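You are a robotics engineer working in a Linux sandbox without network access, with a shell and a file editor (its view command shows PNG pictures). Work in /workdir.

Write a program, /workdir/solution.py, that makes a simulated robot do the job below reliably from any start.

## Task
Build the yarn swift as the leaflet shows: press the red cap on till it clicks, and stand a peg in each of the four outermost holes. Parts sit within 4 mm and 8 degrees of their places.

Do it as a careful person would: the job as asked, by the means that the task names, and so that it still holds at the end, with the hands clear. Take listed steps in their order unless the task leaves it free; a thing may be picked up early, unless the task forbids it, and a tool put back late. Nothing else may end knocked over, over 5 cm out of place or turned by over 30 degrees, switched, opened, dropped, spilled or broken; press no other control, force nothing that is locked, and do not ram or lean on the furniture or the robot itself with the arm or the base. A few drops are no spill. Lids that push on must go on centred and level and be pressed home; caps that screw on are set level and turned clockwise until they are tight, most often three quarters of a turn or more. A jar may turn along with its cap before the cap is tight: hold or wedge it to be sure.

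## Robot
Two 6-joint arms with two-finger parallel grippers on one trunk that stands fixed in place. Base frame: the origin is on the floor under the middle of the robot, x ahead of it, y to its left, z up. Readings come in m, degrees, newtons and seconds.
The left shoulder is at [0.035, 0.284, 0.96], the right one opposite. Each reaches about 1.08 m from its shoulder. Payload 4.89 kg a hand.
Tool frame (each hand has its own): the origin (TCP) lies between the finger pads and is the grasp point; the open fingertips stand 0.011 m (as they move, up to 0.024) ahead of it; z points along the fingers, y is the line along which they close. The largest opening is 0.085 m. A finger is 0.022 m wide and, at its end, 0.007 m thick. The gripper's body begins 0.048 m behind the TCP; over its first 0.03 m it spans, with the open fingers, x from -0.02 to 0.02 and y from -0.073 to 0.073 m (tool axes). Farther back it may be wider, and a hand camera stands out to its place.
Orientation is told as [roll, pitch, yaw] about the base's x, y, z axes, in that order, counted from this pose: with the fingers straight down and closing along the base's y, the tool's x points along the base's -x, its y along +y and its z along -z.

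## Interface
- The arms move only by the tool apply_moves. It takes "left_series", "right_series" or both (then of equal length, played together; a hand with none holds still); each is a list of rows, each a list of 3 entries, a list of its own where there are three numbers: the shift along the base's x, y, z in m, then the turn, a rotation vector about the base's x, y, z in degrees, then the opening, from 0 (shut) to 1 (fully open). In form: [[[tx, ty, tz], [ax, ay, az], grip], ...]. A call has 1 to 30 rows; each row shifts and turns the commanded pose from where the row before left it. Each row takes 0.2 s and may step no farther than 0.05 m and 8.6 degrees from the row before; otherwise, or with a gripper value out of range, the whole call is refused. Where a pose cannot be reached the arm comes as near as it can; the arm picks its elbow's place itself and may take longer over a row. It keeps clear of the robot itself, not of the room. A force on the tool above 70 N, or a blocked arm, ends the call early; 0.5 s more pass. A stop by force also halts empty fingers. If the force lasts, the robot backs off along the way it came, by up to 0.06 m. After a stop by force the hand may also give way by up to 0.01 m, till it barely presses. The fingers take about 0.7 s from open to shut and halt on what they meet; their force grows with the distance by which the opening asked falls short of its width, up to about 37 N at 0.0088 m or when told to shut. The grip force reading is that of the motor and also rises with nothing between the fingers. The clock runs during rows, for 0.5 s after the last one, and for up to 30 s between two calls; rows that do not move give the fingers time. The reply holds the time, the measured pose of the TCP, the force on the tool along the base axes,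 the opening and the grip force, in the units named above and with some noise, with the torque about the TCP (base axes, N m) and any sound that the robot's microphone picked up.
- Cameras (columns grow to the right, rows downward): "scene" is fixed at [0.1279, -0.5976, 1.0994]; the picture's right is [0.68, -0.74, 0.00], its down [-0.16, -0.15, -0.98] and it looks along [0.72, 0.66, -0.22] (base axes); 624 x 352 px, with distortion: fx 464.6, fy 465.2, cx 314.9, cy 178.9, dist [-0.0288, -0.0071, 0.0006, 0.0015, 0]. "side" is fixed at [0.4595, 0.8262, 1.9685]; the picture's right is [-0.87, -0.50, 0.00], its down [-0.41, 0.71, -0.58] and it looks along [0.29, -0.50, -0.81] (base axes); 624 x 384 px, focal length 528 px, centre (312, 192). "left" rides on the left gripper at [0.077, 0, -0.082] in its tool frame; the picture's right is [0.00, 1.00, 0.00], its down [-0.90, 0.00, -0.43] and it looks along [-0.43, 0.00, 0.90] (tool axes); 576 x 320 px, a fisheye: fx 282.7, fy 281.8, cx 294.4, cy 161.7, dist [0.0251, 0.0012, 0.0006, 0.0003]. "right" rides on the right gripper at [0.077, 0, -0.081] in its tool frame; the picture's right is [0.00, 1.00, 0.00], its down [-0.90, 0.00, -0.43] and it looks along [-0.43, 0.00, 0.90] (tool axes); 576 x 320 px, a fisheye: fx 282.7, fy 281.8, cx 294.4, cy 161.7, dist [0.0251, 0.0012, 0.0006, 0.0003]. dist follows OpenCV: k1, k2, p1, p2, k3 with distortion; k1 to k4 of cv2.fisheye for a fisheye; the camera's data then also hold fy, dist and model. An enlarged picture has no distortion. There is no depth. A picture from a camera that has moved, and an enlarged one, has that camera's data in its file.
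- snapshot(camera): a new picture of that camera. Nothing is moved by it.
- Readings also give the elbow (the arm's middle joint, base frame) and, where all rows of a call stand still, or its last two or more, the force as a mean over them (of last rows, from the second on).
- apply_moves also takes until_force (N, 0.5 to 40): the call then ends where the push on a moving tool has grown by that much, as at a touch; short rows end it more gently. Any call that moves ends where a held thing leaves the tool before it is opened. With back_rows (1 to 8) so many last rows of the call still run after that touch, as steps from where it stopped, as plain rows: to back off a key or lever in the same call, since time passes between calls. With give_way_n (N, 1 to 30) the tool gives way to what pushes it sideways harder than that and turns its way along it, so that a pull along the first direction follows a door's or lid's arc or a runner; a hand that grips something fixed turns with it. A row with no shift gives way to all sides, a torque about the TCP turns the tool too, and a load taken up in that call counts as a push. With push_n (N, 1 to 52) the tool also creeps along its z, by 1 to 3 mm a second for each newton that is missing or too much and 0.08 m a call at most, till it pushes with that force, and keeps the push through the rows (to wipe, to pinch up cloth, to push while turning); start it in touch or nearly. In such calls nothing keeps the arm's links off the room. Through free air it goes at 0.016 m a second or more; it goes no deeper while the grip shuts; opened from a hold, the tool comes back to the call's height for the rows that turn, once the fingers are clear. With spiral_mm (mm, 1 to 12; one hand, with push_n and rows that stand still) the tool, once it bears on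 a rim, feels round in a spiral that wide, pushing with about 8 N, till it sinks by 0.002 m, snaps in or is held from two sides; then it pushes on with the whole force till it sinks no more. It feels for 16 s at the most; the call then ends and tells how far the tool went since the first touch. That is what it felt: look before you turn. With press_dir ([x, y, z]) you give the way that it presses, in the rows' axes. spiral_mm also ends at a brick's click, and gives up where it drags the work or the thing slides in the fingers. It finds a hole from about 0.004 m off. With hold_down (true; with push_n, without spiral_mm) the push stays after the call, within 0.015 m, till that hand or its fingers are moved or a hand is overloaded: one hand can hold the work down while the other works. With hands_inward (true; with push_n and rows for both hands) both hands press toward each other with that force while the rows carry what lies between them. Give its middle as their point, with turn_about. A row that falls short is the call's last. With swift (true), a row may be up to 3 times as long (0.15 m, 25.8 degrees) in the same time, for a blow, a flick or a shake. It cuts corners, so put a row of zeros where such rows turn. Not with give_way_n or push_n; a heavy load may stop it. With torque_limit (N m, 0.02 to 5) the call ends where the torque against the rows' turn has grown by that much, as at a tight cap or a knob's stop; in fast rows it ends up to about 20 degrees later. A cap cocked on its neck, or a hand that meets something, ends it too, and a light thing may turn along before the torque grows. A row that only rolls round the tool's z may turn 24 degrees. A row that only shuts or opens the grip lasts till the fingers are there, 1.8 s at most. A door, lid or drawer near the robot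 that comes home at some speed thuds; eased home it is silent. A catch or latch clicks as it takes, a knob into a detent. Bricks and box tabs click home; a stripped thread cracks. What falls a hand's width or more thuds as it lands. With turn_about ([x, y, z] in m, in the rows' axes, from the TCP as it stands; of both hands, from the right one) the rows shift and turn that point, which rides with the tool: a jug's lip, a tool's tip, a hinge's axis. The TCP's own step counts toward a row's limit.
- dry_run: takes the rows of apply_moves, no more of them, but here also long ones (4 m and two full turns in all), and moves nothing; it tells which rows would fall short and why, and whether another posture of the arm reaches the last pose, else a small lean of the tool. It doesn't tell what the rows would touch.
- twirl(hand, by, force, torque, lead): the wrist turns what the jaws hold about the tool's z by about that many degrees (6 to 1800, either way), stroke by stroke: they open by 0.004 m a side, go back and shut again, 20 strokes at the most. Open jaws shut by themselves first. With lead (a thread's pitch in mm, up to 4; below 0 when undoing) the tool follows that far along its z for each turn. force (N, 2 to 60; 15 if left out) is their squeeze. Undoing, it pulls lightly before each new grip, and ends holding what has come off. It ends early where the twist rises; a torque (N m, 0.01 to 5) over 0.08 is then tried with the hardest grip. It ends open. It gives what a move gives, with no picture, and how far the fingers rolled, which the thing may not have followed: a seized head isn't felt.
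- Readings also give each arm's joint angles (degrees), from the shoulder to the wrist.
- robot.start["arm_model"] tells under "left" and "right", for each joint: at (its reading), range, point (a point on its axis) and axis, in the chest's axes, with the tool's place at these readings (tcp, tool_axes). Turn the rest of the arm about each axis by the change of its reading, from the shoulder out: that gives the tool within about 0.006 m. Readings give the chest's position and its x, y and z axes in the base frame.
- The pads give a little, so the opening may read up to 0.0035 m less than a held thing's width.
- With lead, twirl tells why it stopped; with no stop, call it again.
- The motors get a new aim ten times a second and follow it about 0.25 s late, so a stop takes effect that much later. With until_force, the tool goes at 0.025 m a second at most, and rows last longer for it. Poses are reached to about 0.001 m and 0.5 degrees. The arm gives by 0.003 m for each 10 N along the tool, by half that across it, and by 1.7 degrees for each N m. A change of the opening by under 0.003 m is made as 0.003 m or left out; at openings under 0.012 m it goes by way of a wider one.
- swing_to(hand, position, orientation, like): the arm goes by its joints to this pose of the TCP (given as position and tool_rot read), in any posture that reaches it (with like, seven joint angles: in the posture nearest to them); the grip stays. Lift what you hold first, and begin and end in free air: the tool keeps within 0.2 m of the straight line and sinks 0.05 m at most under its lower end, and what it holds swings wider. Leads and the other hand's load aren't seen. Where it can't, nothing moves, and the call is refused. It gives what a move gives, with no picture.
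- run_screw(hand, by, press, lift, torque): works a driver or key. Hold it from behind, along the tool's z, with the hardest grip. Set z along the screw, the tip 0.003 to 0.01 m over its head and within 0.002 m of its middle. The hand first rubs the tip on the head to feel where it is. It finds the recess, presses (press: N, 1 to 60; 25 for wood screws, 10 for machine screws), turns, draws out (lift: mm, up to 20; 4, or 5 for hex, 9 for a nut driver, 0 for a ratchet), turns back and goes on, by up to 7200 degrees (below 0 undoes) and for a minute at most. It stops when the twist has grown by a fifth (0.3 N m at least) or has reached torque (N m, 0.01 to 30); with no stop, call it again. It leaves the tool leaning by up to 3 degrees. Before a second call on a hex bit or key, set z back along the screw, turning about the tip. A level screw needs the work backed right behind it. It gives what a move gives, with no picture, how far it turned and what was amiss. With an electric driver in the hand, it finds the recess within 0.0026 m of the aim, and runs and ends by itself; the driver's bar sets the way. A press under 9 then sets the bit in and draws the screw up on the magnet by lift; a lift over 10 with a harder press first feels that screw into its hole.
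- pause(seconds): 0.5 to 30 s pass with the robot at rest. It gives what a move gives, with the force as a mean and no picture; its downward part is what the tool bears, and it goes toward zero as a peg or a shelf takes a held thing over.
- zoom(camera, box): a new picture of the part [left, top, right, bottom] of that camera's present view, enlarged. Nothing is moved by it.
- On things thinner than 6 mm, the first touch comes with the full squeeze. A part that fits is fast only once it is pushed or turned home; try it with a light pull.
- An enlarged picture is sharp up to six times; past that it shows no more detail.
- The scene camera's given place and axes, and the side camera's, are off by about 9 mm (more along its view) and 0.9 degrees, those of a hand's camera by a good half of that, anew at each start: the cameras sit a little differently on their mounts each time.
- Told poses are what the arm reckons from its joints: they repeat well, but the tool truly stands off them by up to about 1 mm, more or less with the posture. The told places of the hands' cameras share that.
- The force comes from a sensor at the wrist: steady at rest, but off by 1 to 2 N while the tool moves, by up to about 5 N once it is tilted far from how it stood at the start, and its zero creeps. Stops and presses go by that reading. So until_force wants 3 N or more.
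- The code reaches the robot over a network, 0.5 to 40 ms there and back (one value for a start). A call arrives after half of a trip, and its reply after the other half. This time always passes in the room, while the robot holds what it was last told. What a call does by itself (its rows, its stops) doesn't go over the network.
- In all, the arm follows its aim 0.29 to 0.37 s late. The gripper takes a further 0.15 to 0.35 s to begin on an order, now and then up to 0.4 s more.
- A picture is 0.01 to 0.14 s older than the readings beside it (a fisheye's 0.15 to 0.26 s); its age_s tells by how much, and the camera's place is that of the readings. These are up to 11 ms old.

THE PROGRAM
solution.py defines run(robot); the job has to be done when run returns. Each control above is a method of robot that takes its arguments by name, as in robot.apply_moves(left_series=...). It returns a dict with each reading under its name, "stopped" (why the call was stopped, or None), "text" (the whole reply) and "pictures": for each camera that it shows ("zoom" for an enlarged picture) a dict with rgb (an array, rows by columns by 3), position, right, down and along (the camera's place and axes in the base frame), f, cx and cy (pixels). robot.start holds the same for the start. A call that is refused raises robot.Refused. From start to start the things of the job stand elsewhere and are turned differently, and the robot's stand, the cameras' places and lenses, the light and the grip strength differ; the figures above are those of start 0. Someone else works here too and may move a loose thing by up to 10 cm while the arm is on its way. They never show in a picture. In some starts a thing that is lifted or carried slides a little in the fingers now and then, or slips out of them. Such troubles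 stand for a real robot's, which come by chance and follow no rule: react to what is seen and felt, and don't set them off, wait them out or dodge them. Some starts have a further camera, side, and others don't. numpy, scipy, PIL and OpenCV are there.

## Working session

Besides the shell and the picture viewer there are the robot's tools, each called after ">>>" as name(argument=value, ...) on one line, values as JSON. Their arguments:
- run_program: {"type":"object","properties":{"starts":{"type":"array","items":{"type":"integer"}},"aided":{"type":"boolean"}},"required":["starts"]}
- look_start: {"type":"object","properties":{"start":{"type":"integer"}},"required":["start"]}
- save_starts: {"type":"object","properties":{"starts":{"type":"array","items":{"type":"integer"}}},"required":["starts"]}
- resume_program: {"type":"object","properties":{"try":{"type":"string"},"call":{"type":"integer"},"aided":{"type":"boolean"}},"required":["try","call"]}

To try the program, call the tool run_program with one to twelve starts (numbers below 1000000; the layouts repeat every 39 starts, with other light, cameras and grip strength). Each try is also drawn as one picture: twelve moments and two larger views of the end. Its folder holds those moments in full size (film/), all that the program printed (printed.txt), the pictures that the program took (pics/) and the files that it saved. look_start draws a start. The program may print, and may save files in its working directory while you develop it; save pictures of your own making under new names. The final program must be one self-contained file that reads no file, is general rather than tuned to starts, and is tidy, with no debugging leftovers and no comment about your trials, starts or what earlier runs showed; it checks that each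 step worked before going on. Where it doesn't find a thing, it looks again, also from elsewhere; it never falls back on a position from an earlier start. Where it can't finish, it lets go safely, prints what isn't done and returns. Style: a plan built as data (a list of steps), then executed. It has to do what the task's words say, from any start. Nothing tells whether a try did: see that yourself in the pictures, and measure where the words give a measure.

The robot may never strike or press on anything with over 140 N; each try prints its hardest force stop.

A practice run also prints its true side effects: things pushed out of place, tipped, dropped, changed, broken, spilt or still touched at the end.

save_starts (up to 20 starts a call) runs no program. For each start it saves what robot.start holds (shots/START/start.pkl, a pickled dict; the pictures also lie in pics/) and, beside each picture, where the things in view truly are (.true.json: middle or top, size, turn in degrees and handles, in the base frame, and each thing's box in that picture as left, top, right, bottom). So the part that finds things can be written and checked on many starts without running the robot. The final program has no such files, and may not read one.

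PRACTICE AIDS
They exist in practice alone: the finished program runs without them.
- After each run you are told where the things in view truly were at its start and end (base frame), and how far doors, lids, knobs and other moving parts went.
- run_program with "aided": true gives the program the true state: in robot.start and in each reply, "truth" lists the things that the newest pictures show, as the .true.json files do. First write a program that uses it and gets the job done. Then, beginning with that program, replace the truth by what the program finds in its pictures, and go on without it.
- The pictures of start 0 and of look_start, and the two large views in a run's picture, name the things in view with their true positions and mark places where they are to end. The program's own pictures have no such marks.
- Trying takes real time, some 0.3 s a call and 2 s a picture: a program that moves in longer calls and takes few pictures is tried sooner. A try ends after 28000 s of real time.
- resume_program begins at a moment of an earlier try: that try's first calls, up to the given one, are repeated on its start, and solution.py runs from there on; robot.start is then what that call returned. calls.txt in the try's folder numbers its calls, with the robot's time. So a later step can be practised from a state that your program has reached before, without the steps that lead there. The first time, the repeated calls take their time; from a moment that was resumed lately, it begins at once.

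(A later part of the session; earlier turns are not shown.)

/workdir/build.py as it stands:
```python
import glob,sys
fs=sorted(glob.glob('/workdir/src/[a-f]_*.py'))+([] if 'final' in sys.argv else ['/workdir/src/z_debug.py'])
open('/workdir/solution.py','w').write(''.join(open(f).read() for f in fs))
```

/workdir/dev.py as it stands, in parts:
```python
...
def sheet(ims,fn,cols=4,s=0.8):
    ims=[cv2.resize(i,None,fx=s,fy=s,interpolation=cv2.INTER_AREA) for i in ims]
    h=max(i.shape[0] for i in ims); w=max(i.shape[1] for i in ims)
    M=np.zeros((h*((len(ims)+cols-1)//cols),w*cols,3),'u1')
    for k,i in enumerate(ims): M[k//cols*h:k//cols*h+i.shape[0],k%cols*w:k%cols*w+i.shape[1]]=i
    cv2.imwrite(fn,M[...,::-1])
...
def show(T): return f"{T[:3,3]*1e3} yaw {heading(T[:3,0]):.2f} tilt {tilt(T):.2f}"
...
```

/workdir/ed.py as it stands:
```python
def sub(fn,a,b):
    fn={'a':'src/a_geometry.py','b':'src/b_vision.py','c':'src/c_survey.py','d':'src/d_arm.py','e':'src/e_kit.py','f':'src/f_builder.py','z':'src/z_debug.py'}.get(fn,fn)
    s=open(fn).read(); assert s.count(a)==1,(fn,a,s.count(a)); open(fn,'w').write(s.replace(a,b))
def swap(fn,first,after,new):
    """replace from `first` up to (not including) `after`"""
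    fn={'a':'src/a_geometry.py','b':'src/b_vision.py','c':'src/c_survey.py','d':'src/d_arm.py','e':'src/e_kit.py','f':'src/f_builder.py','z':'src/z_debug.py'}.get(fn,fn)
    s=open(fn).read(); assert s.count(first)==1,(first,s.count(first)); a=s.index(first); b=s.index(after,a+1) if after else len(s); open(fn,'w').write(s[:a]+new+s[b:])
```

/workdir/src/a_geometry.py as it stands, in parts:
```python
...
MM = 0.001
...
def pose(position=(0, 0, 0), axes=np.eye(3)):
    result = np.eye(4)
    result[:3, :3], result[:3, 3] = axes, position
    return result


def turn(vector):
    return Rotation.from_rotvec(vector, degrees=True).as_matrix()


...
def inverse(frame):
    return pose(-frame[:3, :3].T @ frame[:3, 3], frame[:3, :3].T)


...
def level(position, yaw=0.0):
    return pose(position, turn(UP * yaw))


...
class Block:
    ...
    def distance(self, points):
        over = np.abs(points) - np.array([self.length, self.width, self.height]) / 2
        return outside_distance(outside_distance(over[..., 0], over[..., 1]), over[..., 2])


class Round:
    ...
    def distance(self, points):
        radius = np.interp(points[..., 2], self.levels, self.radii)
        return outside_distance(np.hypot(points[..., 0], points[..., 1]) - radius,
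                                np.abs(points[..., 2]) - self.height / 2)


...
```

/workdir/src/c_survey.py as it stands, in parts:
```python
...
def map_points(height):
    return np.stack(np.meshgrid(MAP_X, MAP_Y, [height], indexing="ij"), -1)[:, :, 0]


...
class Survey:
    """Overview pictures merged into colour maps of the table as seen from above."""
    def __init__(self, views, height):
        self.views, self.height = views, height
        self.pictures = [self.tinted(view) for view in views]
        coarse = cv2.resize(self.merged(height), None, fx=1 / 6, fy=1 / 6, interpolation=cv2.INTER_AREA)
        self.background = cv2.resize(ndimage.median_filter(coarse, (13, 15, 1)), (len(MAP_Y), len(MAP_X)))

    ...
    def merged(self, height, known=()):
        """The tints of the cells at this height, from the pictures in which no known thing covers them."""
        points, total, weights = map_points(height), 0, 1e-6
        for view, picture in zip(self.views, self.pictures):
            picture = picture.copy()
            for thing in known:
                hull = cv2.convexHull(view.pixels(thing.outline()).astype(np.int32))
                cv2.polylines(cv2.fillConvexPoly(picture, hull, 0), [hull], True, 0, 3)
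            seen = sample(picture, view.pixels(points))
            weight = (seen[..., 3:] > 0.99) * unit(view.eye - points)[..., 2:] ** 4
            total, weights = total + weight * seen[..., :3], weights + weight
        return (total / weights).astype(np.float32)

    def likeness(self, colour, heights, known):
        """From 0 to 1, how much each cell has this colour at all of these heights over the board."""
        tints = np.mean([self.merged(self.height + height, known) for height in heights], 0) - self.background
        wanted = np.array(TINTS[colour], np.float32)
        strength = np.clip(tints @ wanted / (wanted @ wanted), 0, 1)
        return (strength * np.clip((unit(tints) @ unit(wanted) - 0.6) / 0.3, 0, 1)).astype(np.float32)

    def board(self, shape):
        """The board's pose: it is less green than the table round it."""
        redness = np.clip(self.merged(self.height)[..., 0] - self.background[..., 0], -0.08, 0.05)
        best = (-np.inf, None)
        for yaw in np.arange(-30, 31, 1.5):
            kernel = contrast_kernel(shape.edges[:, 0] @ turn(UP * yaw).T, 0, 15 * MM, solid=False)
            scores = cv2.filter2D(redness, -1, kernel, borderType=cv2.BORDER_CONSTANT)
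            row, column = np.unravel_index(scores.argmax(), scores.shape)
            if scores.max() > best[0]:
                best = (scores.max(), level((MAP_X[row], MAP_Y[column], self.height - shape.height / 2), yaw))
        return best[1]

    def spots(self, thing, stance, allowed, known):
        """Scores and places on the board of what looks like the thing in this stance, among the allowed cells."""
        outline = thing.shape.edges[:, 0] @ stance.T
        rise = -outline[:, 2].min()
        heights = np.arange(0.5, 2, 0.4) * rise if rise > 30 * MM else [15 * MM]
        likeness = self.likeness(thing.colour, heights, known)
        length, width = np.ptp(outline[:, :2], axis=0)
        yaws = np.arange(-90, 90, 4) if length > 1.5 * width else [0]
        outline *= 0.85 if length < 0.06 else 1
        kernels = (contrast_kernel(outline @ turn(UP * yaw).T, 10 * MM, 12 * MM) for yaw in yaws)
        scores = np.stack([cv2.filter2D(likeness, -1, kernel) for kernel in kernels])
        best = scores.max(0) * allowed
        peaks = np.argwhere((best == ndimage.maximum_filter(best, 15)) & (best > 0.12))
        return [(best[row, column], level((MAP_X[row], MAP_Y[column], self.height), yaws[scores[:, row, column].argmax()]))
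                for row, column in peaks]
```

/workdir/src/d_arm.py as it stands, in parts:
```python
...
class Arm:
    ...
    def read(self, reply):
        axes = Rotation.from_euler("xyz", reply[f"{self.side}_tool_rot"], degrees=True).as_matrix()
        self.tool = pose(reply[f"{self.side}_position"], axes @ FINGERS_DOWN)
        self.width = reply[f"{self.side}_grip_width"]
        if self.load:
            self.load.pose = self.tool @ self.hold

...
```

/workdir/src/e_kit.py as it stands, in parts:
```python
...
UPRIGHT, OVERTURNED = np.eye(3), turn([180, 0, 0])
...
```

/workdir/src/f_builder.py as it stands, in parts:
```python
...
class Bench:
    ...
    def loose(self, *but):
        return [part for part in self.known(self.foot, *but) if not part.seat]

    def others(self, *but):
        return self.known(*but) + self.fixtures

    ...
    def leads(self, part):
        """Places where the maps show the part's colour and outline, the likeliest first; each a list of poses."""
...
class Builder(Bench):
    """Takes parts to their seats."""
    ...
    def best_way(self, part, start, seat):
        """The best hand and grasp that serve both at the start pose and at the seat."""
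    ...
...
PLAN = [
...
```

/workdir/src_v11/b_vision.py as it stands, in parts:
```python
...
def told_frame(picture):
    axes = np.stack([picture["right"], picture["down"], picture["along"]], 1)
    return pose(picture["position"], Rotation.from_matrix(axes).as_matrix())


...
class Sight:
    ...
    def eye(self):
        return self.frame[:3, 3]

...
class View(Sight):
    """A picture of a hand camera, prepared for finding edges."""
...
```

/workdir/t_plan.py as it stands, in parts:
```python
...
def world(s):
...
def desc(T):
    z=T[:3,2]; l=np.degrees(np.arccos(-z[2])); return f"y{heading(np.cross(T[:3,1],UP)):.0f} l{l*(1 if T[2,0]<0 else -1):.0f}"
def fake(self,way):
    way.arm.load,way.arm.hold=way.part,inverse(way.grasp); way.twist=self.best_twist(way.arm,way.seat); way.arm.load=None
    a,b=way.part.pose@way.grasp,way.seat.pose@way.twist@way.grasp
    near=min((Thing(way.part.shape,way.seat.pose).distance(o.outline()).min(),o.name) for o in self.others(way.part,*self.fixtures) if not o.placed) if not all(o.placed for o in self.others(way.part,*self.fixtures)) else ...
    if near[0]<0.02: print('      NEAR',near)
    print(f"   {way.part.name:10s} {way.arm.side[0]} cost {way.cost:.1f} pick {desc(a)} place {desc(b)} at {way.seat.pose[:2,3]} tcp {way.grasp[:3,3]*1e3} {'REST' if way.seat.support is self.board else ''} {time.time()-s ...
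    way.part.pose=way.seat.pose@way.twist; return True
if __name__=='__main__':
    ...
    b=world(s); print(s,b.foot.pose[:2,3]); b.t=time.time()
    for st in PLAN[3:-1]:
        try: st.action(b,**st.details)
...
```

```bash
            merit -= 0.1 * np.linalg.norm(frames[:, :2, 3] - (-0.1, 0), axis=1)
            if np.isfinite(merit.max()):
                seats.append(Seat(self.board, frames[merit.argmax()]))
        return seats

    def detour(self, candidates, seat=None):
        """The way to a rest from which the seat can be reached, failing that to any rest."""
        fallback = None
        for part in candidates:
            for rest in self.rests(part):
                way = self.best_way(part, part.pose, rest)
                if way.arm and not rest.holds(part):
                    if not seat or self.best_way(part, rest.pose, seat).arm:
                        return way
                    fallback = fallback or way
        if not fallback:
            raise Setback(f"there is no way to grip the {candidates[0].name}")
        return fallback

    def next_way(self, candidates, seat):
        """Clears the seat if something lies there; else takes the handiest candidate to it, or to a rest on the way."""
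        for part in self.loose(*candidates):
            if Thing(candidates[0].shape, seat.pose).distance(part.outline()).min() < 4 * MM:
                return self.detour([part])
        way = min((self.best_way(part, part.pose, seat) for part in candidates), key=lambda way: way.cost)
        return way if way.arm else self.detour(candidates, seat)

    def hover(self, way):
        """Brings the open fingers over the grasp."""
        way.arm.open_to(way.part.span + SPARE)
        self.travel(way.arm, raised(way.part.pose @ way.grasp, self.lift_for(way.part, way.part.pose)))

    def close_on(self, way):
        arm, part = way.arm, way.part
        tool, self.inspected = part.pose @ way.grasp, False
        above = raised(tool, self.lift_for(part, part.pose) - 0.01)
        if apart(arm.tool, above) > 0.02:
            self.hover(way)
        touched = arm.follow(straight(arm.aim, above, 0.005) + straight(above, tool, 0.005), until_force=TOUCH + 1)
        if touched and apart(arm.tool, tool) > 2 * MM:
            raise Setback(f"the fingers met something on their way to the {part.name}")
        arm.open_to(0)
        if abs(arm.width - part.span + MM) > 3.5 * MM:
            raise Setback(f"the fingers did not close on the {part.name}")

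    def pick(self, way):
        arm, part, planned = way.arm, way.part, way.part.pose
        self.hover(way)
        self.confirm(arm, part)
        if apart(planned, part.pose) > 8 * MM:
            raise Setback(f"the {part.name} has moved")
        self.close_on(way)
        arm.load, arm.hold = part, inverse(way.grasp)
        arm.rise(self.lift_for(part, part.pose))

    def check_hold(self, arm, seat):
        """Measures how the part lies in the fingers and, in the same picture, where its support is."""
        part, sight = arm.load, arm.sight(arm.tool)
        entry = seat.pose[:3, 3] + UP * (seat.depth - part.shape.height / 2 - 0.015)
        points = np.r_[carry(part.pose, sight.edges(part, [])[0][:, 0]), [entry]]
        views = [arm.close_up(points[np.linalg.norm(points - sight.eye, axis=1) > 0.075], 0.012)]
        firm, slid = (fit(views, part.shape, part.pose, spread, self.others(), arm.tool[:3, :3])
                      for spread in ((0.8, 0.5, 0.8, 0.3, 1, 0.3), (6, 0.7, 6, 1, 8, 1)))
        found = slid if slid.support > firm.support + 0.06 else firm
        if found.support < SURE:
            raise Setback(f"the {part.name} is not to be made out in the fingers")
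        part.pose, arm.hold = found.pose, inverse(arm.tool) @ found.pose
        if seat.support is self.foot:
            self.refit(self.foot, views, (0.7, 0.7, 0.3, 0.05, 0.05, 0.15))
        elif seat.support is not self.board:
            self.refit(seat.support, views, (1.2, 1.2, 0.5, 0.1, 0.1, 0.6))

    def line_up(self, arm, seat, height):
        """Holds the part over the seat and measures it in the fingers; returns the tool pose that seats it."""
        part = arm.load
        for _ in range(3):
            twist = self.best_twist(arm, seat)
            if twist is None:
                raise Setback(f"the {part.name} lies badly in the fingers")
            self.travel(arm, raised(seat.pose @ twist @ inverse(arm.hold), height))
            before = part.pose
            self.check_hold(arm, seat)
            if apart(before, part.pose) < 3 * MM and np.linalg.norm(turn_between(before, part.pose)) < 3:
                break
        return seat.pose @ twist @ inverse(arm.hold)

    def thread(self, arm, seat, tool):
        """Slides the held part down the spindle, feeling round wherever it catches; tells whether it got home."""
        for _ in range(5):
            path = [arm.aim]
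            while (left := path[-1][2, 3] - tool[2, 3]) > 0:
                path.append(raised(path[-1], -5 * MM if 0.036 < left < seat.depth - 5 * MM else -1.5 * MM))
            arm.follow(path[1:], until_force=TOUCH)
            left = arm.tool[2, 3] - tool[2, 3]
            if left < NEARLY:
                if apart(arm.tool, raised(tool, left)) > 1.5 * MM:
                    arm.move(raised(tool, left + 0.5 * MM))
                return True
            arm.follow([arm.aim], push_n=NUDGE, spiral_mm=3, press_dir=[0, 0, -1])
            if arm.tool[2, 3] - tool[2, 3] > left - 1.5 * MM:
                break
        return False

    def plug(self, arm, seat, tool):
        """Feels the held peg into its hole, very lightly, for the arm under it is a long lever on the cap."""
        for shift in (0 * UP, *1.3 * MM * spokes(6)):
            if shift.any():
                arm.move(raised(pose(shift) @ tool, seat.depth + 4 * MM), 0.003)
            arm.move(raised(pose(shift) @ tool, 2 * MM), 1.2 * MM, until_force=FEATHER)
            if arm.tool[2, 3] - tool[2, 3] < NEARLY:
                return True
            arm.move(raised(arm.aim, tool[2, 3] + seat.depth + 2 * MM - arm.aim[2, 3]), 0.003)
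        return False

    def set_down(self, arm, seat, tool):
        arm.move(raised(tool, -MM), 1.5 * MM, until_force=TOUCH)
        return arm.tool[2, 3] - tool[2, 3] < NEARLY + MM

    def place(self, arm, seat):
        """Takes the held part over the seat, lowers it in and lets go."""
        on_board = seat.support is self.board
        lower = self.set_down if on_board else self.thread if seat.support is self.foot else self.plug
        height = seat.depth + HOVER + 0.03 * on_board
        for attempt in range(3):
            if attempt and not on_board:
                self.measure_swift(arm)
            tool = self.line_up(arm, seat, height)
            blocked = arm.move(raised(tool, seat.depth + 4 * MM), 0.003, until_force=TOUCH)
            if not blocked and lower(arm, seat, tool):
                part, arm.load = arm.load, None
                return self.let_go(arm, part)
            arm.rise(tool[2, 3] + height - arm.aim[2, 3])
        raise Setback(f"the {arm.load.name} does not go into its seat")

    def let_go(self, arm, part):
        arm.open_to(part.span + SPARE)
        arm.rise(min(self.lift_for(part, part.pose), 0.08))
        arm.follow([arm.aim] * 2)

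    def check_seat(self, arm, part, seat):
        """Looks at a part and notes whether it sits in this seat of the swift."""
        part.seat = None
        self.confirm(arm, part, seat.pose)
        if seat.support is not self.board:
            if not seat.holds(part):
                self.measure_swift(arm)
            part.seat = seat if seat.holds(part) else None

    def transfer(self, way):
        if way.seat.support is not self.board:
            self.measure_swift(way.arm)
        self.pick(way)
        self.place(way.arm, way.seat)
        self.check_seat(way.arm, way.part, way.seat)

    def bring(self, candidates, seat):
        """Takes one of the candidates to the seat, or a step nearer to it."""
        for part in candidates:
            if part.pose is None:
                self.follow_up(part, [seat.pose, raised(seat.pose, min(part.shape.height, TENON))])
        self.find_lost()
        for part in candidates:
            if seat.holds(part):
                part.seat = seat
                return
        self.transfer(self.next_way(candidates, seat))

    def stack(self, name):
        part, (height, yaw, mate) = self.parts[name], STACK[name]
        depth = SPINDLE.height - height * MM + part.shape.height / 2
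        self.bring([part], Seat(self.foot, level(UP * height * MM, yaw), depth, self.parts.get(mate)))

    def stand_peg(self, _number):
        self.bring([peg for peg in self.pegs if not peg.seat], self.free_holes()[0])

    def best_press(self):
        """The hand, and its pose from the cap's middle, that set an edge of the shut fingertips on the cap."""
        turns = list(product(range(-60, 61, 15), (0, 10, 20, 30)))
        presses = np.array([pose(UP * CAP.height / 2, tool_axes(*angles)) @ pose((-0.01, 0, -fingertip_reach(0)))
                            for angles in turns])
        tools = pose(self.cap.pose[:3, 3]) @ presses
        costs = np.array([np.maximum(arm.strain(tools), arm.strain(raised(tools, 0.05))) + (np.array(turns)[:, 1] / 20) ** 2
                          + 0.3 * np.abs(arm.joints(tools) - arm.joints(arm.tool)).sum(1)
                          + np.where(arm.gaps(tools, self.obstacles(self.cap), MM).min(1) > 6 * MM, 0, np.inf)
                          for arm in self.arms])
        if not np.isfinite(costs.min()):
            raise Setback("there is no way to press the cap")
        hand, index = np.unravel_index(costs.argmin(), costs.shape)
        return self.arms[hand], presses[index]

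    def press_cap(self):
        """Presses on the cap, harder each time, until it is heard to click."""
        (arm, press), self.inspected = self.best_press(), False
        arm.open_to(self.cap.span + SPARE)
        self.travel(arm, raised(pose(self.cap.pose[:3, 3]) @ press, 0.04))
        self.check_seat(arm, self.cap, self.cap.seat)
        if not self.cap.seat:
            raise Setback("the cap is not on the spindle")
        tool = pose(self.cap.pose[:3, 3]) @ press
        self.travel(arm, raised(tool, 0.03))
        arm.open_to(0)
        if arm.move(raised(tool, 5 * MM), 0.004, until_force=TOUCH):
            raise Setback("the fingers met something on their way to the cap")
        for force in PRESSES:
            if not self.cap_has_clicked():
                arm.move(raised(tool, -0.02), 1.5 * MM, until_force=force)
        arm.rise(0.05)
        arm.open_to(self.cap.span + SPARE)

    def align_rotor(self):
        """Swings the arms back over the feet."""
        part = self.rotor[0]
        way = self.best_way(part, part.pose, part.seat)
        if not way.arm:
            raise Setback("there is no way to grip the arms")
        self.measure_swift(way.arm)
        self.hover(way)
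        self.close_on(way)
        swings = np.linspace(0, -self.rotor_turn(), 2 + int(abs(self.rotor_turn()) / 2))[1:]
        way.arm.follow([part.pose @ level(0, swing) @ way.grasp for swing in swings], until_force=NUDGE)
        self.put(part, way.arm.tool @ inverse(way.grasp))
        self.let_go(way.arm, part)
        self.measure_swift(way.arm)

    def inspect(self):
        arm = self.nearest_arm(self.foot)
        self.measure_swift(arm)
        for part in (self.cap, *self.pegs):
            self.check_seat(arm, part, part.seat)
        self.inspected = True

    def park(self):
        for arm in self.arms:
            self.travel(arm, arm.home)

    def put_down(self, arm):
        """Sets the held part down by touch: on a free place if the hand can get to one, else where it is."""
        part = arm.load
        for rest in self.rests(part):
            twist = self.best_twist(arm, rest)
            if rest.support is self.board and twist is not None:
                with suppress(Setback):
                    self.travel(arm, raised(rest.pose @ twist @ inverse(arm.hold), 0.04))
                    break
        with suppress(Setback):
            arm.move(raised(arm.aim, self.height - part.outline()[:, 2].min() - 0.01), 0.002, until_force=TOUCH)

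    def recover(self, thorough):
        """After a setback: leaves both hands empty and clear of the table, and if need be checks the loose parts."""
        for arm in self.arms:
            if arm.load:
                if arm.width > arm.load.span - 6 * MM:
                    self.put_down(arm)
                self.lose(arm.load)
                arm.load = None
            with suppress(Setback):
                if arm.grip == 0:
                    arm.open_to(arm.width + SPARE)
                if arm.tool[2, 3] < self.height + 0.2:
                    arm.rise(0.06)
        for part in self.loose() if thorough else ():
            with suppress(Setback):
                self.confirm(self.nearest_arm(part), part)

    def knows_board(self):
        return self.board.pose is not None

    def knows_foot(self):
        return self.foot.pose is not None

    def knows_parts(self):
        return bool(self.fixtures)

    def is_stacked(self, name):
        return self.parts[name].seat is not None

    def cap_has_clicked(self):
        return re.findall("snap|click|pop", " ".join(self.sounds))[-1:] in (["snap"], ["click"])

    def peg_stands(self, number):
        return sum(peg.seat is not None for peg in self.pegs) >= number

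    def rotor_turn(self):
        return wrapped(heading(self.rotor[0].pose[:3, 0]) - heading(self.foot.pose[:3, 0]), 180)

    def rotor_is_aligned(self):
        return self.is_stacked("lower arm") and abs(self.rotor_turn()) < 4

    def is_inspected(self):
        return self.inspected

    def hands_are_clear(self):
        return all(apart(arm.tool, arm.home) < 0.02 for arm in self.arms)


# ---------------------------------------------------------------- the plan

@dataclass(frozen=True)
class Step:
    aim: str
    action: Callable
    is_done: Callable
    details: tuple = ()


PLAN = [
    Step("look over the table", Builder.survey, Builder.knows_board),
    Step("measure the spindle foot", Builder.calibrate, Builder.knows_foot),
    Step("find the loose parts", Builder.find_all, Builder.knows_parts),
    Step("slot the cross foot into the spindle foot", Builder.stack, Builder.is_stacked, ("cross foot",)),
    Step("slide the hub on", Builder.stack, Builder.is_stacked, ("hub",)),
    Step("lay the first arm on, notch up", Builder.stack, Builder.is_stacked, ("lower arm",)),
    Step("slot the second arm into it", Builder.stack, Builder.is_stacked, ("upper arm",)),
    Step("slide the collar on", Builder.stack, Builder.is_stacked, ("collar",)),
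    Step("set the cap on", Builder.stack, Builder.is_stacked, ("cap",)),
    Step("press the cap till it clicks", Builder.press_cap, Builder.cap_has_clicked),
    *(Step(f"stand peg {number}", Builder.stand_peg, Builder.peg_stands, (number,)) for number in (1, 2, 3, 4)),
    Step("leave the arms over the feet", Builder.align_rotor, Builder.rotor_is_aligned),
    Step("look over the finished swift", Builder.inspect, Builder.is_inspected),
    Step("take the hands away", Builder.park, Builder.hands_are_clear),
]
MOST_ATTEMPTS = 8


def run(robot):
    """Always works on the first step that is not done, so that a step which comes undone is done again."""
    builder, attempts = Builder(robot), Counter()
    while open_steps := [step for step in PLAN if not step.is_done(builder, *step.details)]:
        step = open_steps[0]
        attempts[step] += 1
        if attempts[step] > MOST_ATTEMPTS:
            with suppress(Setback, robot.Refused):
                builder.park()
            print("Not done: " + "; ".join(step.aim for step in open_steps))
            return
        try:
            step.action(builder, *step.details)
        except (Setback, robot.Refused) as setback:
            print(f"{step.aim}: {setback}")
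            builder.recover(thorough=attempts[step] % 3 == 0)
    print("The yarn swift is built.")
E
cat > tmp/e2.py <<'E'
from ed import *
sub('d','''def straight(start''','''class OutOfSight(Setback):
    """The hand cannot get to a place from which to look."""


def straight(start''')
sub('f','raise Setback("there is no place from which to look")','raise OutOfSight("there is no place from which to look")')
sub('z',"_wrap('lower',lambda s,a,seat,tool:_tool(tool)); ","for _n in ('thread','plug','set_down'): _wrap(_n,lambda s,a,seat,tool:_tool(tool))\n_wrap('measure_swift',lambda s,a:a.side); _wrap('follow_up',lambda s,p,g:p.name+' '+_show(g[0])); _wrap('confirm',lambda s,a,p,*g:p.name)\n")
sub('z',"_wrap('recover',lambda s:'')","_wrap('recover',lambda s,thorough:thorough)")
sub('z',"p.placed","p.seat is not None")
sub('z',"_run=run\n","""for _n in ('press_cap','align_rotor','inspect'): _wrap(_n,lambda s:'')
PLAN=[Step(s.aim,getattr(Builder,s.action.__name__) if s.action.__name__ in ('press_cap','align_rotor','inspect','survey') else s.action,s.is_done,s.details) for s in PLAN]
_run=run
""")
E
PYTHONPATH=. python3 tmp/e2.py && python3 build.py && python3 -m pyflakes solution.py 2>&1 | head; python3 -c "import solution"; ls runs/011_start4/pics | head -30; cat runs/011_start4/pics/$(ls runs/011_start4/pics | grep json | grep -v true | sed -n 5p)
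```

```text
python3.13: No module named pyflakes
000_left.json
000_left.png
000_right.json
000_right.png
000_scene.json
000_scene.png
000_side.json
000_side.png
003_left.json
003_left.png
006_left.json
006_left.png
008_left.json
008_left.png
012_right.json
012_right.png
014_right.json
014_right.png
016_right.json
016_right.png
019_zoom.json
019_zoom.png
021_zoom.json
021_zoom.png
024_zoom.json
024_zoom.png
026_zoom.json
026_zoom.png
030_zoom.json
030_zoom.png
{"position": [0.5559, 0.0792, 1.1054], "right": [-0.0027, 1.0, 0.0017], "down": [0.8616, 0.0014, 0.5076], "along": [0.5075, 0.0028, -0.8616], "f": 282.7, "cx": 294.4, "cy": 161.7, "fy": 281.8, "dist": [0.0251, 0.0012, 0.0006, 0.0003], "model": "fisheye", "age_s": 0.219}
```

```bash
cd /workdir && cat > t_leads.py <<'E'
exec(open('t_plan.py').read().split("if __name__")[0])
def overviews(d,b):
    fits=pickle.load(open(d+'/fits.pkl','rb')); out=[]
    files=[f for f in sorted(glob.glob(d+'/pics/*.json')) if re.search(r'/0(?!00)\d\d_(left|right)\.json',f)][:6]
    ms=[]
    for f in fits:
        m=f['views'][0]['mount']
        if np.abs(m-np.eye(4)).max()>0 and not any(np.allclose(m,x) for x in ms): ms.append(m)
    mounts=dict(right=ms[0],left=ms[1])
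    for f in files:
        L=json.load(open(f)); L['rgb']=np.array(Image.open(f[:-5]+'.png').convert('RGB')); h='left' if 'left' in f else 'right'
        arm=[a for a in b.arms if a.side==h][0]
        out.append(View(L,mounts[h],told_frame(L)@inverse(arm.camera),0.085,None))
    return out
for d in sys.argv[1:]:
    s=int(d.split('start')[1]); b=world(s%39); T={n:p.pose for n,p in b.parts.items()}; b.fixtures=[]
    b.maps=Survey(overviews('runs/'+d,b),.749)
    for p in b.parts.values(): p.pose=None
    line_=[]
    for n,p in b.parts.items():
        t=time.time(); L=b.leads(p); same=[m for m,q in b.parts.items() if q.pose is None and (q.colour,q.span)==(p.colour,p.span)]
        for i,g in enumerate(L):
            m=min(same,key=lambda m:np.linalg.norm((T[m]-g[0])[:2,3])); e=np.linalg.norm((T[m]-g[0])[:2,3])*1e3
            if e<15: break
        else: i=-1; m=same[0]
        b.parts[m].pose=T[m]; line_.append(f"{n[:5]}:{i}/{len(L)} {e:.0f}")
    print(s,' | '.join(line_),f"{time.time()-t:.1f}s")
E
python3 t_leads.py 011_start{0,1,2,3,4,5,6,7}
```

```text
0 spind:0/4 3 | cross:0/4 12 | lower:-1/4 188 | upper:-1/3 691 | peg 1:0/4 7 | peg 2:0/4 5 | peg 3:0/4 6 | peg 4:0/4 6 | hub:0/4 12 | colla:0/1 6 | cap:0/3 4 0.1s
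1 spind:0/4 1 | cross:0/4 9 | lower:0/4 14 | upper:0/4 11 | peg 1:0/4 13 | peg 2:0/4 12 | peg 3:-1/4 741 | peg 4:-1/4 135 | hub:0/4 11 | colla:0/4 15 | cap:0/2 13 0.1s
2 spind:0/4 6 | cross:0/4 5 | lower:0/4 11 | upper:0/4 8 | peg 1:0/4 3 | peg 2:0/4 2 | peg 3:0/4 5 | peg 4:0/4 4 | hub:0/4 4 | colla:0/1 4 | cap:0/1 9 0.1s
3 spind:0/4 1 | cross:0/4 8 | lower:1/4 13 | upper:-1/4 645 | peg 1:0/4 6 | peg 2:0/4 7 | peg 3:0/4 5 | peg 4:0/4 1 | hub:0/4 14 | colla:0/1 9 | cap:0/2 5 0.1s
4 spind:0/4 4 | cross:0/4 9 | lower:1/4 10 | upper:-1/4 221 | peg 1:0/4 6 | peg 2:0/4 5 | peg 3:0/4 8 | peg 4:0/4 10 | hub:0/4 7 | colla:0/1 3 | cap:0/2 2 0.1s
5 spind:0/4 3 | cross:0/4 3 | lower:0/4 5 | upper:0/4 5 | peg 1:0/4 3 | peg 2:0/4 2 | peg 3:0/4 0 | peg 4:0/4 5 | hub:0/4 2 | colla:0/1 6 | cap:0/2 2 0.1s
6 spind:0/4 4 | cross:0/4 3 | lower:0/4 13 | upper:0/4 9 | peg 1:0/4 10 | peg 2:0/4 8 | peg 3:0/4 7 | peg 4:0/4 12 | hub:0/4 9 | colla:0/1 6 | cap:0/3 5 0.1s
7 spind:0/4 4 | cross:0/4 3 | lower:1/4 2 | upper:0/4 4 | peg 1:1/4 12 | peg 2:1/4 9 | peg 3:1/4 9 | peg 4:-1/4 38 | hub:0/4 7 | colla:0/4 10 | cap:0/1 8 0.1s
```

```bash
cd /workdir && python3 - <<'E'
from ed import *
swap('t_leads.py','    ms=[]','    for f in files',"""    ms=[pose(np.array(a.split(),float)*MM,turn(np.array(c.split(),float))) for a,c in re.findall(r'CAL .* tilt \\S+ \\[(.*)\\] \\[(.*)\\]',open(d+'/debug.txt').read())]
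    mounts=dict(right=ms[0],left=ms[1])
""")
E
python3 t_leads.py 011_start{0,1,2,3,4,5,6,7}
```

```text
0 spind:0/4 7 | cross:0/4 7 | lower:0/4 10 | upper:0/4 9 | peg 1:0/4 8 | peg 2:0/4 4 | peg 3:0/4 4 | peg 4:0/4 4 | hub:-1/4 723 | colla:0/1 1 | cap:0/1 0 0.1s
1 spind:0/4 4 | cross:0/4 2 | lower:0/4 9 | upper:0/4 5 | peg 1:0/4 1 | peg 2:0/4 4 | peg 3:0/4 0 | peg 4:0/4 5 | hub:0/4 5 | colla:0/1 3 | cap:0/2 4 0.1s
2 spind:0/4 6 | cross:0/4 4 | lower:0/4 12 | upper:0/4 11 | peg 1:0/4 4 | peg 2:0/4 4 | peg 3:0/4 1 | peg 4:0/4 0 | hub:0/4 4 | colla:0/1 5 | cap:0/2 9 0.1s
3 spind:0/4 5 | cross:0/4 7 | lower:0/4 10 | upper:0/4 9 | peg 1:0/4 1 | peg 2:0/4 1 | peg 3:0/4 2 | peg 4:0/4 2 | hub:0/4 9 | colla:0/1 6 | cap:0/2 5 0.2s
4 spind:0/4 3 | cross:0/4 4 | lower:0/4 10 | upper:0/4 4 | peg 1:0/4 4 | peg 2:0/4 4 | peg 3:0/4 4 | peg 4:0/4 4 | hub:0/4 7 | colla:0/1 0 | cap:0/2 4 0.1s
5 spind:0/4 2 | cross:0/4 2 | lower:0/4 9 | upper:0/3 5 | peg 1:0/4 3 | peg 2:0/4 3 | peg 3:0/4 7 | peg 4:0/4 4 | hub:0/4 3 | colla:0/1 5 | cap:0/2 2 0.1s
6 spind:0/4 2 | cross:0/4 4 | lower:0/4 12 | upper:0/4 8 | peg 1:0/4 1 | peg 2:0/4 4 | peg 3:0/4 4 | peg 4:0/4 5 | hub:0/4 8 | colla:0/1 2 | cap:0/3 1 0.1s
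7 spind:0/4 2 | cross:0/4 14 | lower:0/4 9 | upper:0/4 11 | peg 1:0/4 4 | peg 2:0/4 1 | peg 3:0/4 4 | peg 4:0/4 5 | hub:0/4 5 | colla:0/1 2 | cap:0/2 2 0.1s
```

```bash
cd /workdir && cat > tmp/t1.py <<'E'
import sys; sys.argv=sys.argv[:1]
exec(open('t_leads.py').read())
d='011_start0'; b=world(0); b.fixtures=[]; b.maps=Survey(overviews('runs/'+d,b),.749); p=b.parts['hub']; T=p.pose; p.pose=None
for known in ([],b.known()):
    beyond=b.board.distance(map_points(b.height+.015)); w=np.select([beyond<.03,beyond<.07],[1,.5],0)
    print([(round(float(s),2),(f[:2,3]*1e3).round()) for s,f in sorted(b.maps.spots(p,UPRIGHT,w,known),key=lambda x:-x[0])[:6]],T[:2,3])
ims=[np.dstack([np.clip(b.maps.likeness('white',[.015],k)*255,0,255).astype('u1')[::-1,::-1]]*3) for k in ([],b.known())]
sheet(ims+[b.maps.views[i].lens['rgb'] for i in (4,5)],'tmp/show.png',cols=2,s=1.2)
E
python3 tmp/t1.py
```

```text
[(0.68, array([ 951., -292.])), (0.49, array([1104.,  236.])), (0.47, array([1104.,  275.])), (0.42, array([1104., -100.])), (0.41, array([1104.,  131.])), (0.37, array([1098.,  170.]))] [ 0.93 -0.29]
[(0.89, array([ 948., -292.])), (0.49, array([1104.,  236.])), (0.47, array([1104.,  275.])), (0.44, array([756., 413.])), (0.42, array([1104., -100.])), (0.41, array([1104.,  131.]))] [ 0.93 -0.29]
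```

View /workdir/tmp/show.png

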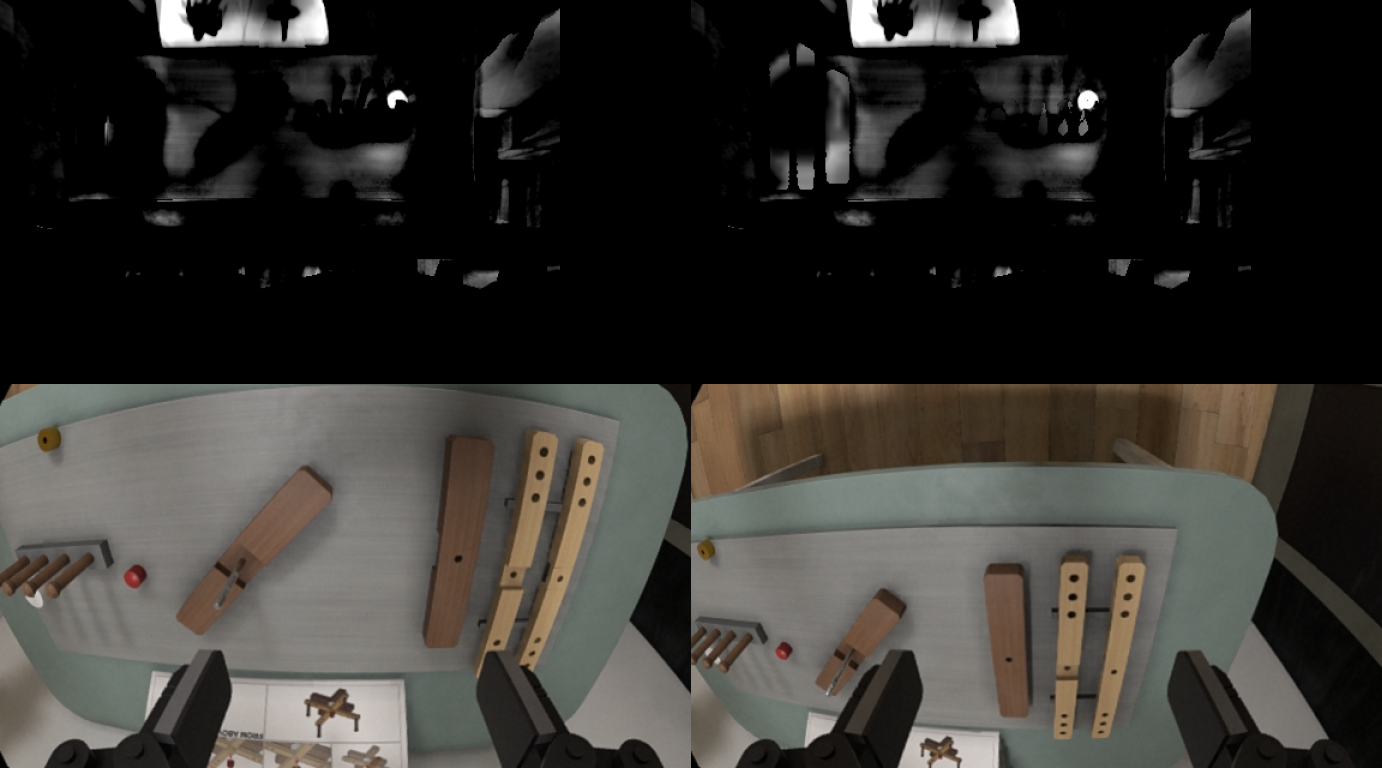

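```bash
cd /workdir && python3 - <<'E'
from ed import *
sub('c','self.views, self.height = views, height\n','self.views, self.height, self.background = views, height, 0\n')
sub('c','weight * seen[..., :3], weights','weight * (seen[..., :3] - self.background), weights')
sub('c','for height in heights], 0) - self.background','for height in heights], 0)')
sub('c','self.merged(self.height)[..., 0] - self.background[..., 0]','self.merged(self.height)[..., 0]')
sub('c','else [15 * MM]','else [rise + 9 * MM]')
sub('c','"""The tints of the cells at this height, from the pictures in which no known thing covers them."""','"""The cells\' tints against their surroundings, from the pictures in which no known thing covers them."""')
E
python3 t_leads.py 011_start{0,1,2,3,4,5,6,7}; python3 - <<'E'
from ed import *
sub('t_plan.py',"""for o in self.others(way.part,*self.fixtures) if not o.placed) if not all(o.placed for o in self.others(way.part,*self.fixtures)) else (1,)""","""for o in self.loose(way.part)) if self.loose(way.part) else (1,)""")
sub('t_plan.py',"way.part.pose=way.seat.pose@way.twist; return True","way.part.pose=way.seat.pose@way.twist; way.part.seat=None if way.seat.support is self.board else way.seat")
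swap('t_plan.py',"    for st in PLAN[3:-1]:",None,"""    for st in PLAN[3:-2]:
        try:
            if st.action is Builder.press_cap: a,p=b.best_press(); print('   press',a.side,desc(p)); continue
            if st.action is Builder.align_rotor: w=b.best_way(b.rotor[0],b.rotor[0].pose@level(0,10),b.rotor[0].seat); print('   align',w.cost,w.arm and (w.arm.side,desc(b.rotor[0].pose@w.grasp),w.grasp[:3,3])); continue
            for _ in range(4):
                if not st.is_done(b,*st.details): st.action(b,*st.details)
        except Setback as e: print('   FAIL',st.aim,e)
""")
E
python3 t_plan.py 0 2 16 19
```

```text
0 spind:0/4 4 | cross:0/4 3 | lower:0/4 10 | upper:0/4 7 | peg 1:0/4 8 | peg 2:0/4 4 | peg 3:0/4 4 | peg 4:0/4 4 | hub:0/4 11 | colla:0/1 3 | cap:0/1 4 0.1s
1 spind:0/4 6 | cross:0/4 4 | lower:0/4 8 | upper:0/4 5 | peg 1:0/4 1 | peg 2:0/4 4 | peg 3:0/4 0 | peg 4:0/4 5 | hub:0/4 5 | colla:0/1 3 | cap:0/1 7 0.1s
2 spind:0/4 3 | cross:0/4 2 | lower:0/4 8 | upper:0/4 9 | peg 1:0/4 4 | peg 2:0/4 4 | peg 3:0/4 1 | peg 4:0/4 0 | hub:0/4 2 | colla:0/1 5 | cap:0/1 9 0.1s
3 spind:0/4 5 | cross:0/4 3 | lower:0/4 10 | upper:0/4 6 | peg 1:0/4 1 | peg 2:0/4 1 | peg 3:0/4 2 | peg 4:0/4 2 | hub:0/4 3 | colla:0/1 9 | cap:0/1 7 0.1s
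4 spind:0/4 3 | cross:0/4 4 | lower:0/4 6 | upper:0/4 1 | peg 1:0/4 4 | peg 2:0/4 4 | peg 3:0/4 4 | peg 4:0/4 4 | hub:0/4 4 | colla:0/1 0 | cap:0/1 7 0.2s
5 spind:0/4 4 | cross:0/4 1 | lower:0/4 5 | upper:0/3 3 | peg 1:0/4 3 | peg 2:0/4 3 | peg 3:0/4 7 | peg 4:0/4 4 | hub:0/4 1 | colla:0/1 7 | cap:0/2 2 0.1s
6 spind:0/4 4 | cross:0/4 5 | lower:0/4 9 | upper:0/4 5 | peg 1:0/4 1 | peg 2:0/4 4 | peg 3:0/4 4 | peg 4:0/4 5 | hub:0/4 2 | colla:0/1 2 | cap:0/1 1 0.1s
7 spind:0/4 4 | cross:0/4 14 | lower:0/4 9 | upper:0/4 8 | peg 1:0/4 4 | peg 2:0/4 1 | peg 3:0/4 4 | peg 4:0/4 5 | hub:0/4 2 | colla:0/1 2 | cap:0/2 5 0.1s
0 [0.89 0.1 ]
   cross foot l cost 4.9 pick y0 l-0 place y45 l-0 at [0.89 0.1 ] tcp [-45.     0.    20.48]  0.2s
   hub        r cost 5.3 pick y90 l25 place y30 l25 at [0.89 0.1 ] tcp [ -0.   -10.06  21.58]  0.7s
   lower arm  l cost 4.6 pick y0 l-0 place y-45 l-0 at [0.89 0.1 ] tcp [-45.    0.   18.2]  0.1s
   upper arm  l cost 4.9 pick y0 l-0 place y45 l-0 at [0.89 0.1 ] tcp [-45.    0.   18.2]  0.1s
   collar     l cost 4.5 pick y-30 l10 place y-45 l10 at [0.89 0.1 ] tcp [-2.74  1.58 20.92]  0.1s
   cap        r cost 5.0 pick y45 l20 place y30 l20 at [0.89 0.1 ] tcp [-5.45 -5.45 19.16]  0.2s
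   press left y0 l10
   peg 1      l cost 1.9 pick y-30 l30 place y-0 l30 at [0.99 0.2 ] tcp [-3.9   2.25  7.81]  1.7s
   peg 4      r cost 2.8 pick y15 l40 place y30 l40 at [ 0.99 -0.01] tcp [-5.6  -1.5   6.91]  1.4s
   peg 3      r cost 1.9 pick y15 l30 place y30 l30 at [0.78 0.2 ] tcp [-4.35 -1.17  7.81]  0.7s
   peg 2      l cost 2.3 pick y-30 l35 place y-15 l35 at [ 0.78 -0.01] tcp [-4.48  2.59  7.39]  0.1s
   align 4.007166938530782 ('left', 'y-45 l-0', array([-0.04,  0.  ,  0.02]))
2 [0.83 0.1 ]
   cross foot l cost 4.2 pick y27 l10 place y45 l10 at [0.83 0.1 ] tcp [-47.51   0.    14.26]  0.2s
   hub        l cost 2.5 pick y-30 l10 place y-15 l10 at [0.83 0.1 ] tcp [-2.08  1.2  13.6 ]  0.2s
   lower arm  l cost 4.6 pick y0 l-0 place y-45 l-0 at [0.83 0.1 ] tcp [-45.    0.   18.2]  0.1s
   upper arm  l cost 4.8 pick y0 l-0 place y45 l-0 at [0.83 0.1 ] tcp [-45.    0.   18.2]  0.1s
   collar     r cost 4.9 pick y-15 l15 place y45 l15 at [0.83 0.1 ] tcp [-5.55  1.49 21.44]  0.1s
   cap        r cost 7.7 pick y137 l-40 place y0 l50 at [0.83 0.1 ] tcp [-15.72   0.    15.19]  0.1s
   press left y-15 l-0
   peg 1      l cost 1.9 pick y-30 l30 place y-0 l30 at [0.94 0.2 ] tcp [-3.9   2.25  7.81]  1.5s
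   peg 2      l cost 1.9 pick y-30 l30 place y-15 l30 at [ 0.94 -0.01] tcp [-3.9   2.25  7.81]  1.1s
   peg 4      r cost 1.9 pick y15 l30 place y30 l30 at [0.73 0.2 ] tcp [-4.35 -1.17  7.81]  0.9s
   peg 3      l cost 2.1 pick y-45 l30 place y-30 l30 at [ 0.73 -0.01] tcp [-3.19  3.19  7.81]  0.1s
   align 4.001098364360601 ('left', 'y-45 l-0', array([-0.04,  0.  ,  0.02]))
16 [0.89 0.1 ]
   cross foot l cost 4.2 pick y-2 l10 place y45 l10 at [0.89 0.1 ] tcp [47.51 -0.   14.26]  0.1s
   hub        l cost 2.5 pick y-30 l10 place y-15 l10 at [0.89 0.1 ] tcp [-2.08  1.2  13.6 ]  0.2s
   lower arm  l cost 4.6 pick y0 l-0 place y-45 l-0 at [0.89 0.1 ] tcp [-45.    0.   18.2]  0.1s
   upper arm  l cost 4.9 pick y0 l-0 place y45 l-0 at [0.89 0.1 ] tcp [-45.    0.   18.2]  0.1s
   collar     l cost 4.6 pick y-30 l10 place y-45 l10 at [0.89 0.1 ] tcp [-2.74  1.58 20.92]  0.1s
   cap        r cost 5.3 pick y15 l25 place y30 l25 at [0.89 0.1 ] tcp [-7.56 -2.03 18.79]  0.2s
   press left y-15 l10
   peg 1      l cost 1.9 pick y-30 l30 place y-0 l30 at [0.99 0.2 ] tcp [-3.9   2.25  7.81]  1.6s
   peg 4      r cost 2.8 pick y15 l40 place y30 l40 at [ 0.99 -0.01] tcp [-5.6  -1.5   6.91]  1.4s
   peg 3      r cost 1.9 pick y15 l30 place y30 l30 at [0.78 0.2 ] tcp [-4.35 -1.17  7.81]  0.7s
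   peg 2      l cost 2.3 pick y-30 l35 place y-15 l35 at [ 0.78 -0.01] tcp [-4.48  2.59  7.39]  0.1s
   align 4.007195334186827 ('left', 'y-45 l-0', array([-0.04,  0.  ,  0.02]))
19 [ 0.89 -0.01]
   cross foot l cost 6.4 pick y0 l30 place y45 l30 at [ 0.89 -0.01] tcp [-57.24   0.    21.2 ]  0.2s
   hub        r cost 2.1 pick y0 l15 place y30 l15 at [ 0.89 -0.01] tcp [-3.57  0.   13.34]  0.1s
   lower arm  l cost 4.7 pick y0 l10 place y-45 l10 at [ 0.89 -0.01] tcp [-48.51   0.    19.89]  0.1s
   upper arm  l cost 6.4 pick y0 l30 place y45 l30 at [ 0.89 -0.01] tcp [-57.1    0.    20.96]  0.1s
   collar     r cost 4.8 pick y15 l15 place y45 l15 at [ 0.89 -0.01] tcp [-5.55 -1.49 21.44]  0.1s
   cap        l cost 7.4 pick y-82 l33 place y-90 l30 at [0.89 0.17] tcp [-22.19   5.94  11.26] REST 1.6s
   cap        l cost 6.8 pick y90 l-40 place y-45 l50 at [ 0.89 -0.01] tcp [-15.19   4.07  15.19]  0.1s
   press left y-15 l20
   peg 1      l cost 3.4 pick y-30 l45 place y-15 l45 at [0.99 0.1 ] tcp [-7.97  4.6   9.2 ]  1.2s
   peg 2      r cost 1.9 pick y-15 l30 place y15 l30 at [ 0.99 -0.11] tcp [-4.35  1.17  7.81]  0.4s
   peg 3      r cost 1.9 pick y-15 l30 place y30 l30 at [0.78 0.1 ] tcp [-4.35  1.17  7.81]  0.2s
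   peg 4      r cost 1.9 pick y0 l30 place y15 l30 at [ 0.78 -0.11] tcp [-4.51  0.    7.81]  0.1s
   align 5.748308834956687 ('left', 'y-45 l-0', array([-0.06,  0.  ,  0.02]))
```

```bash
cd /workdir && python3 build.py
```

```text
(no output)
```

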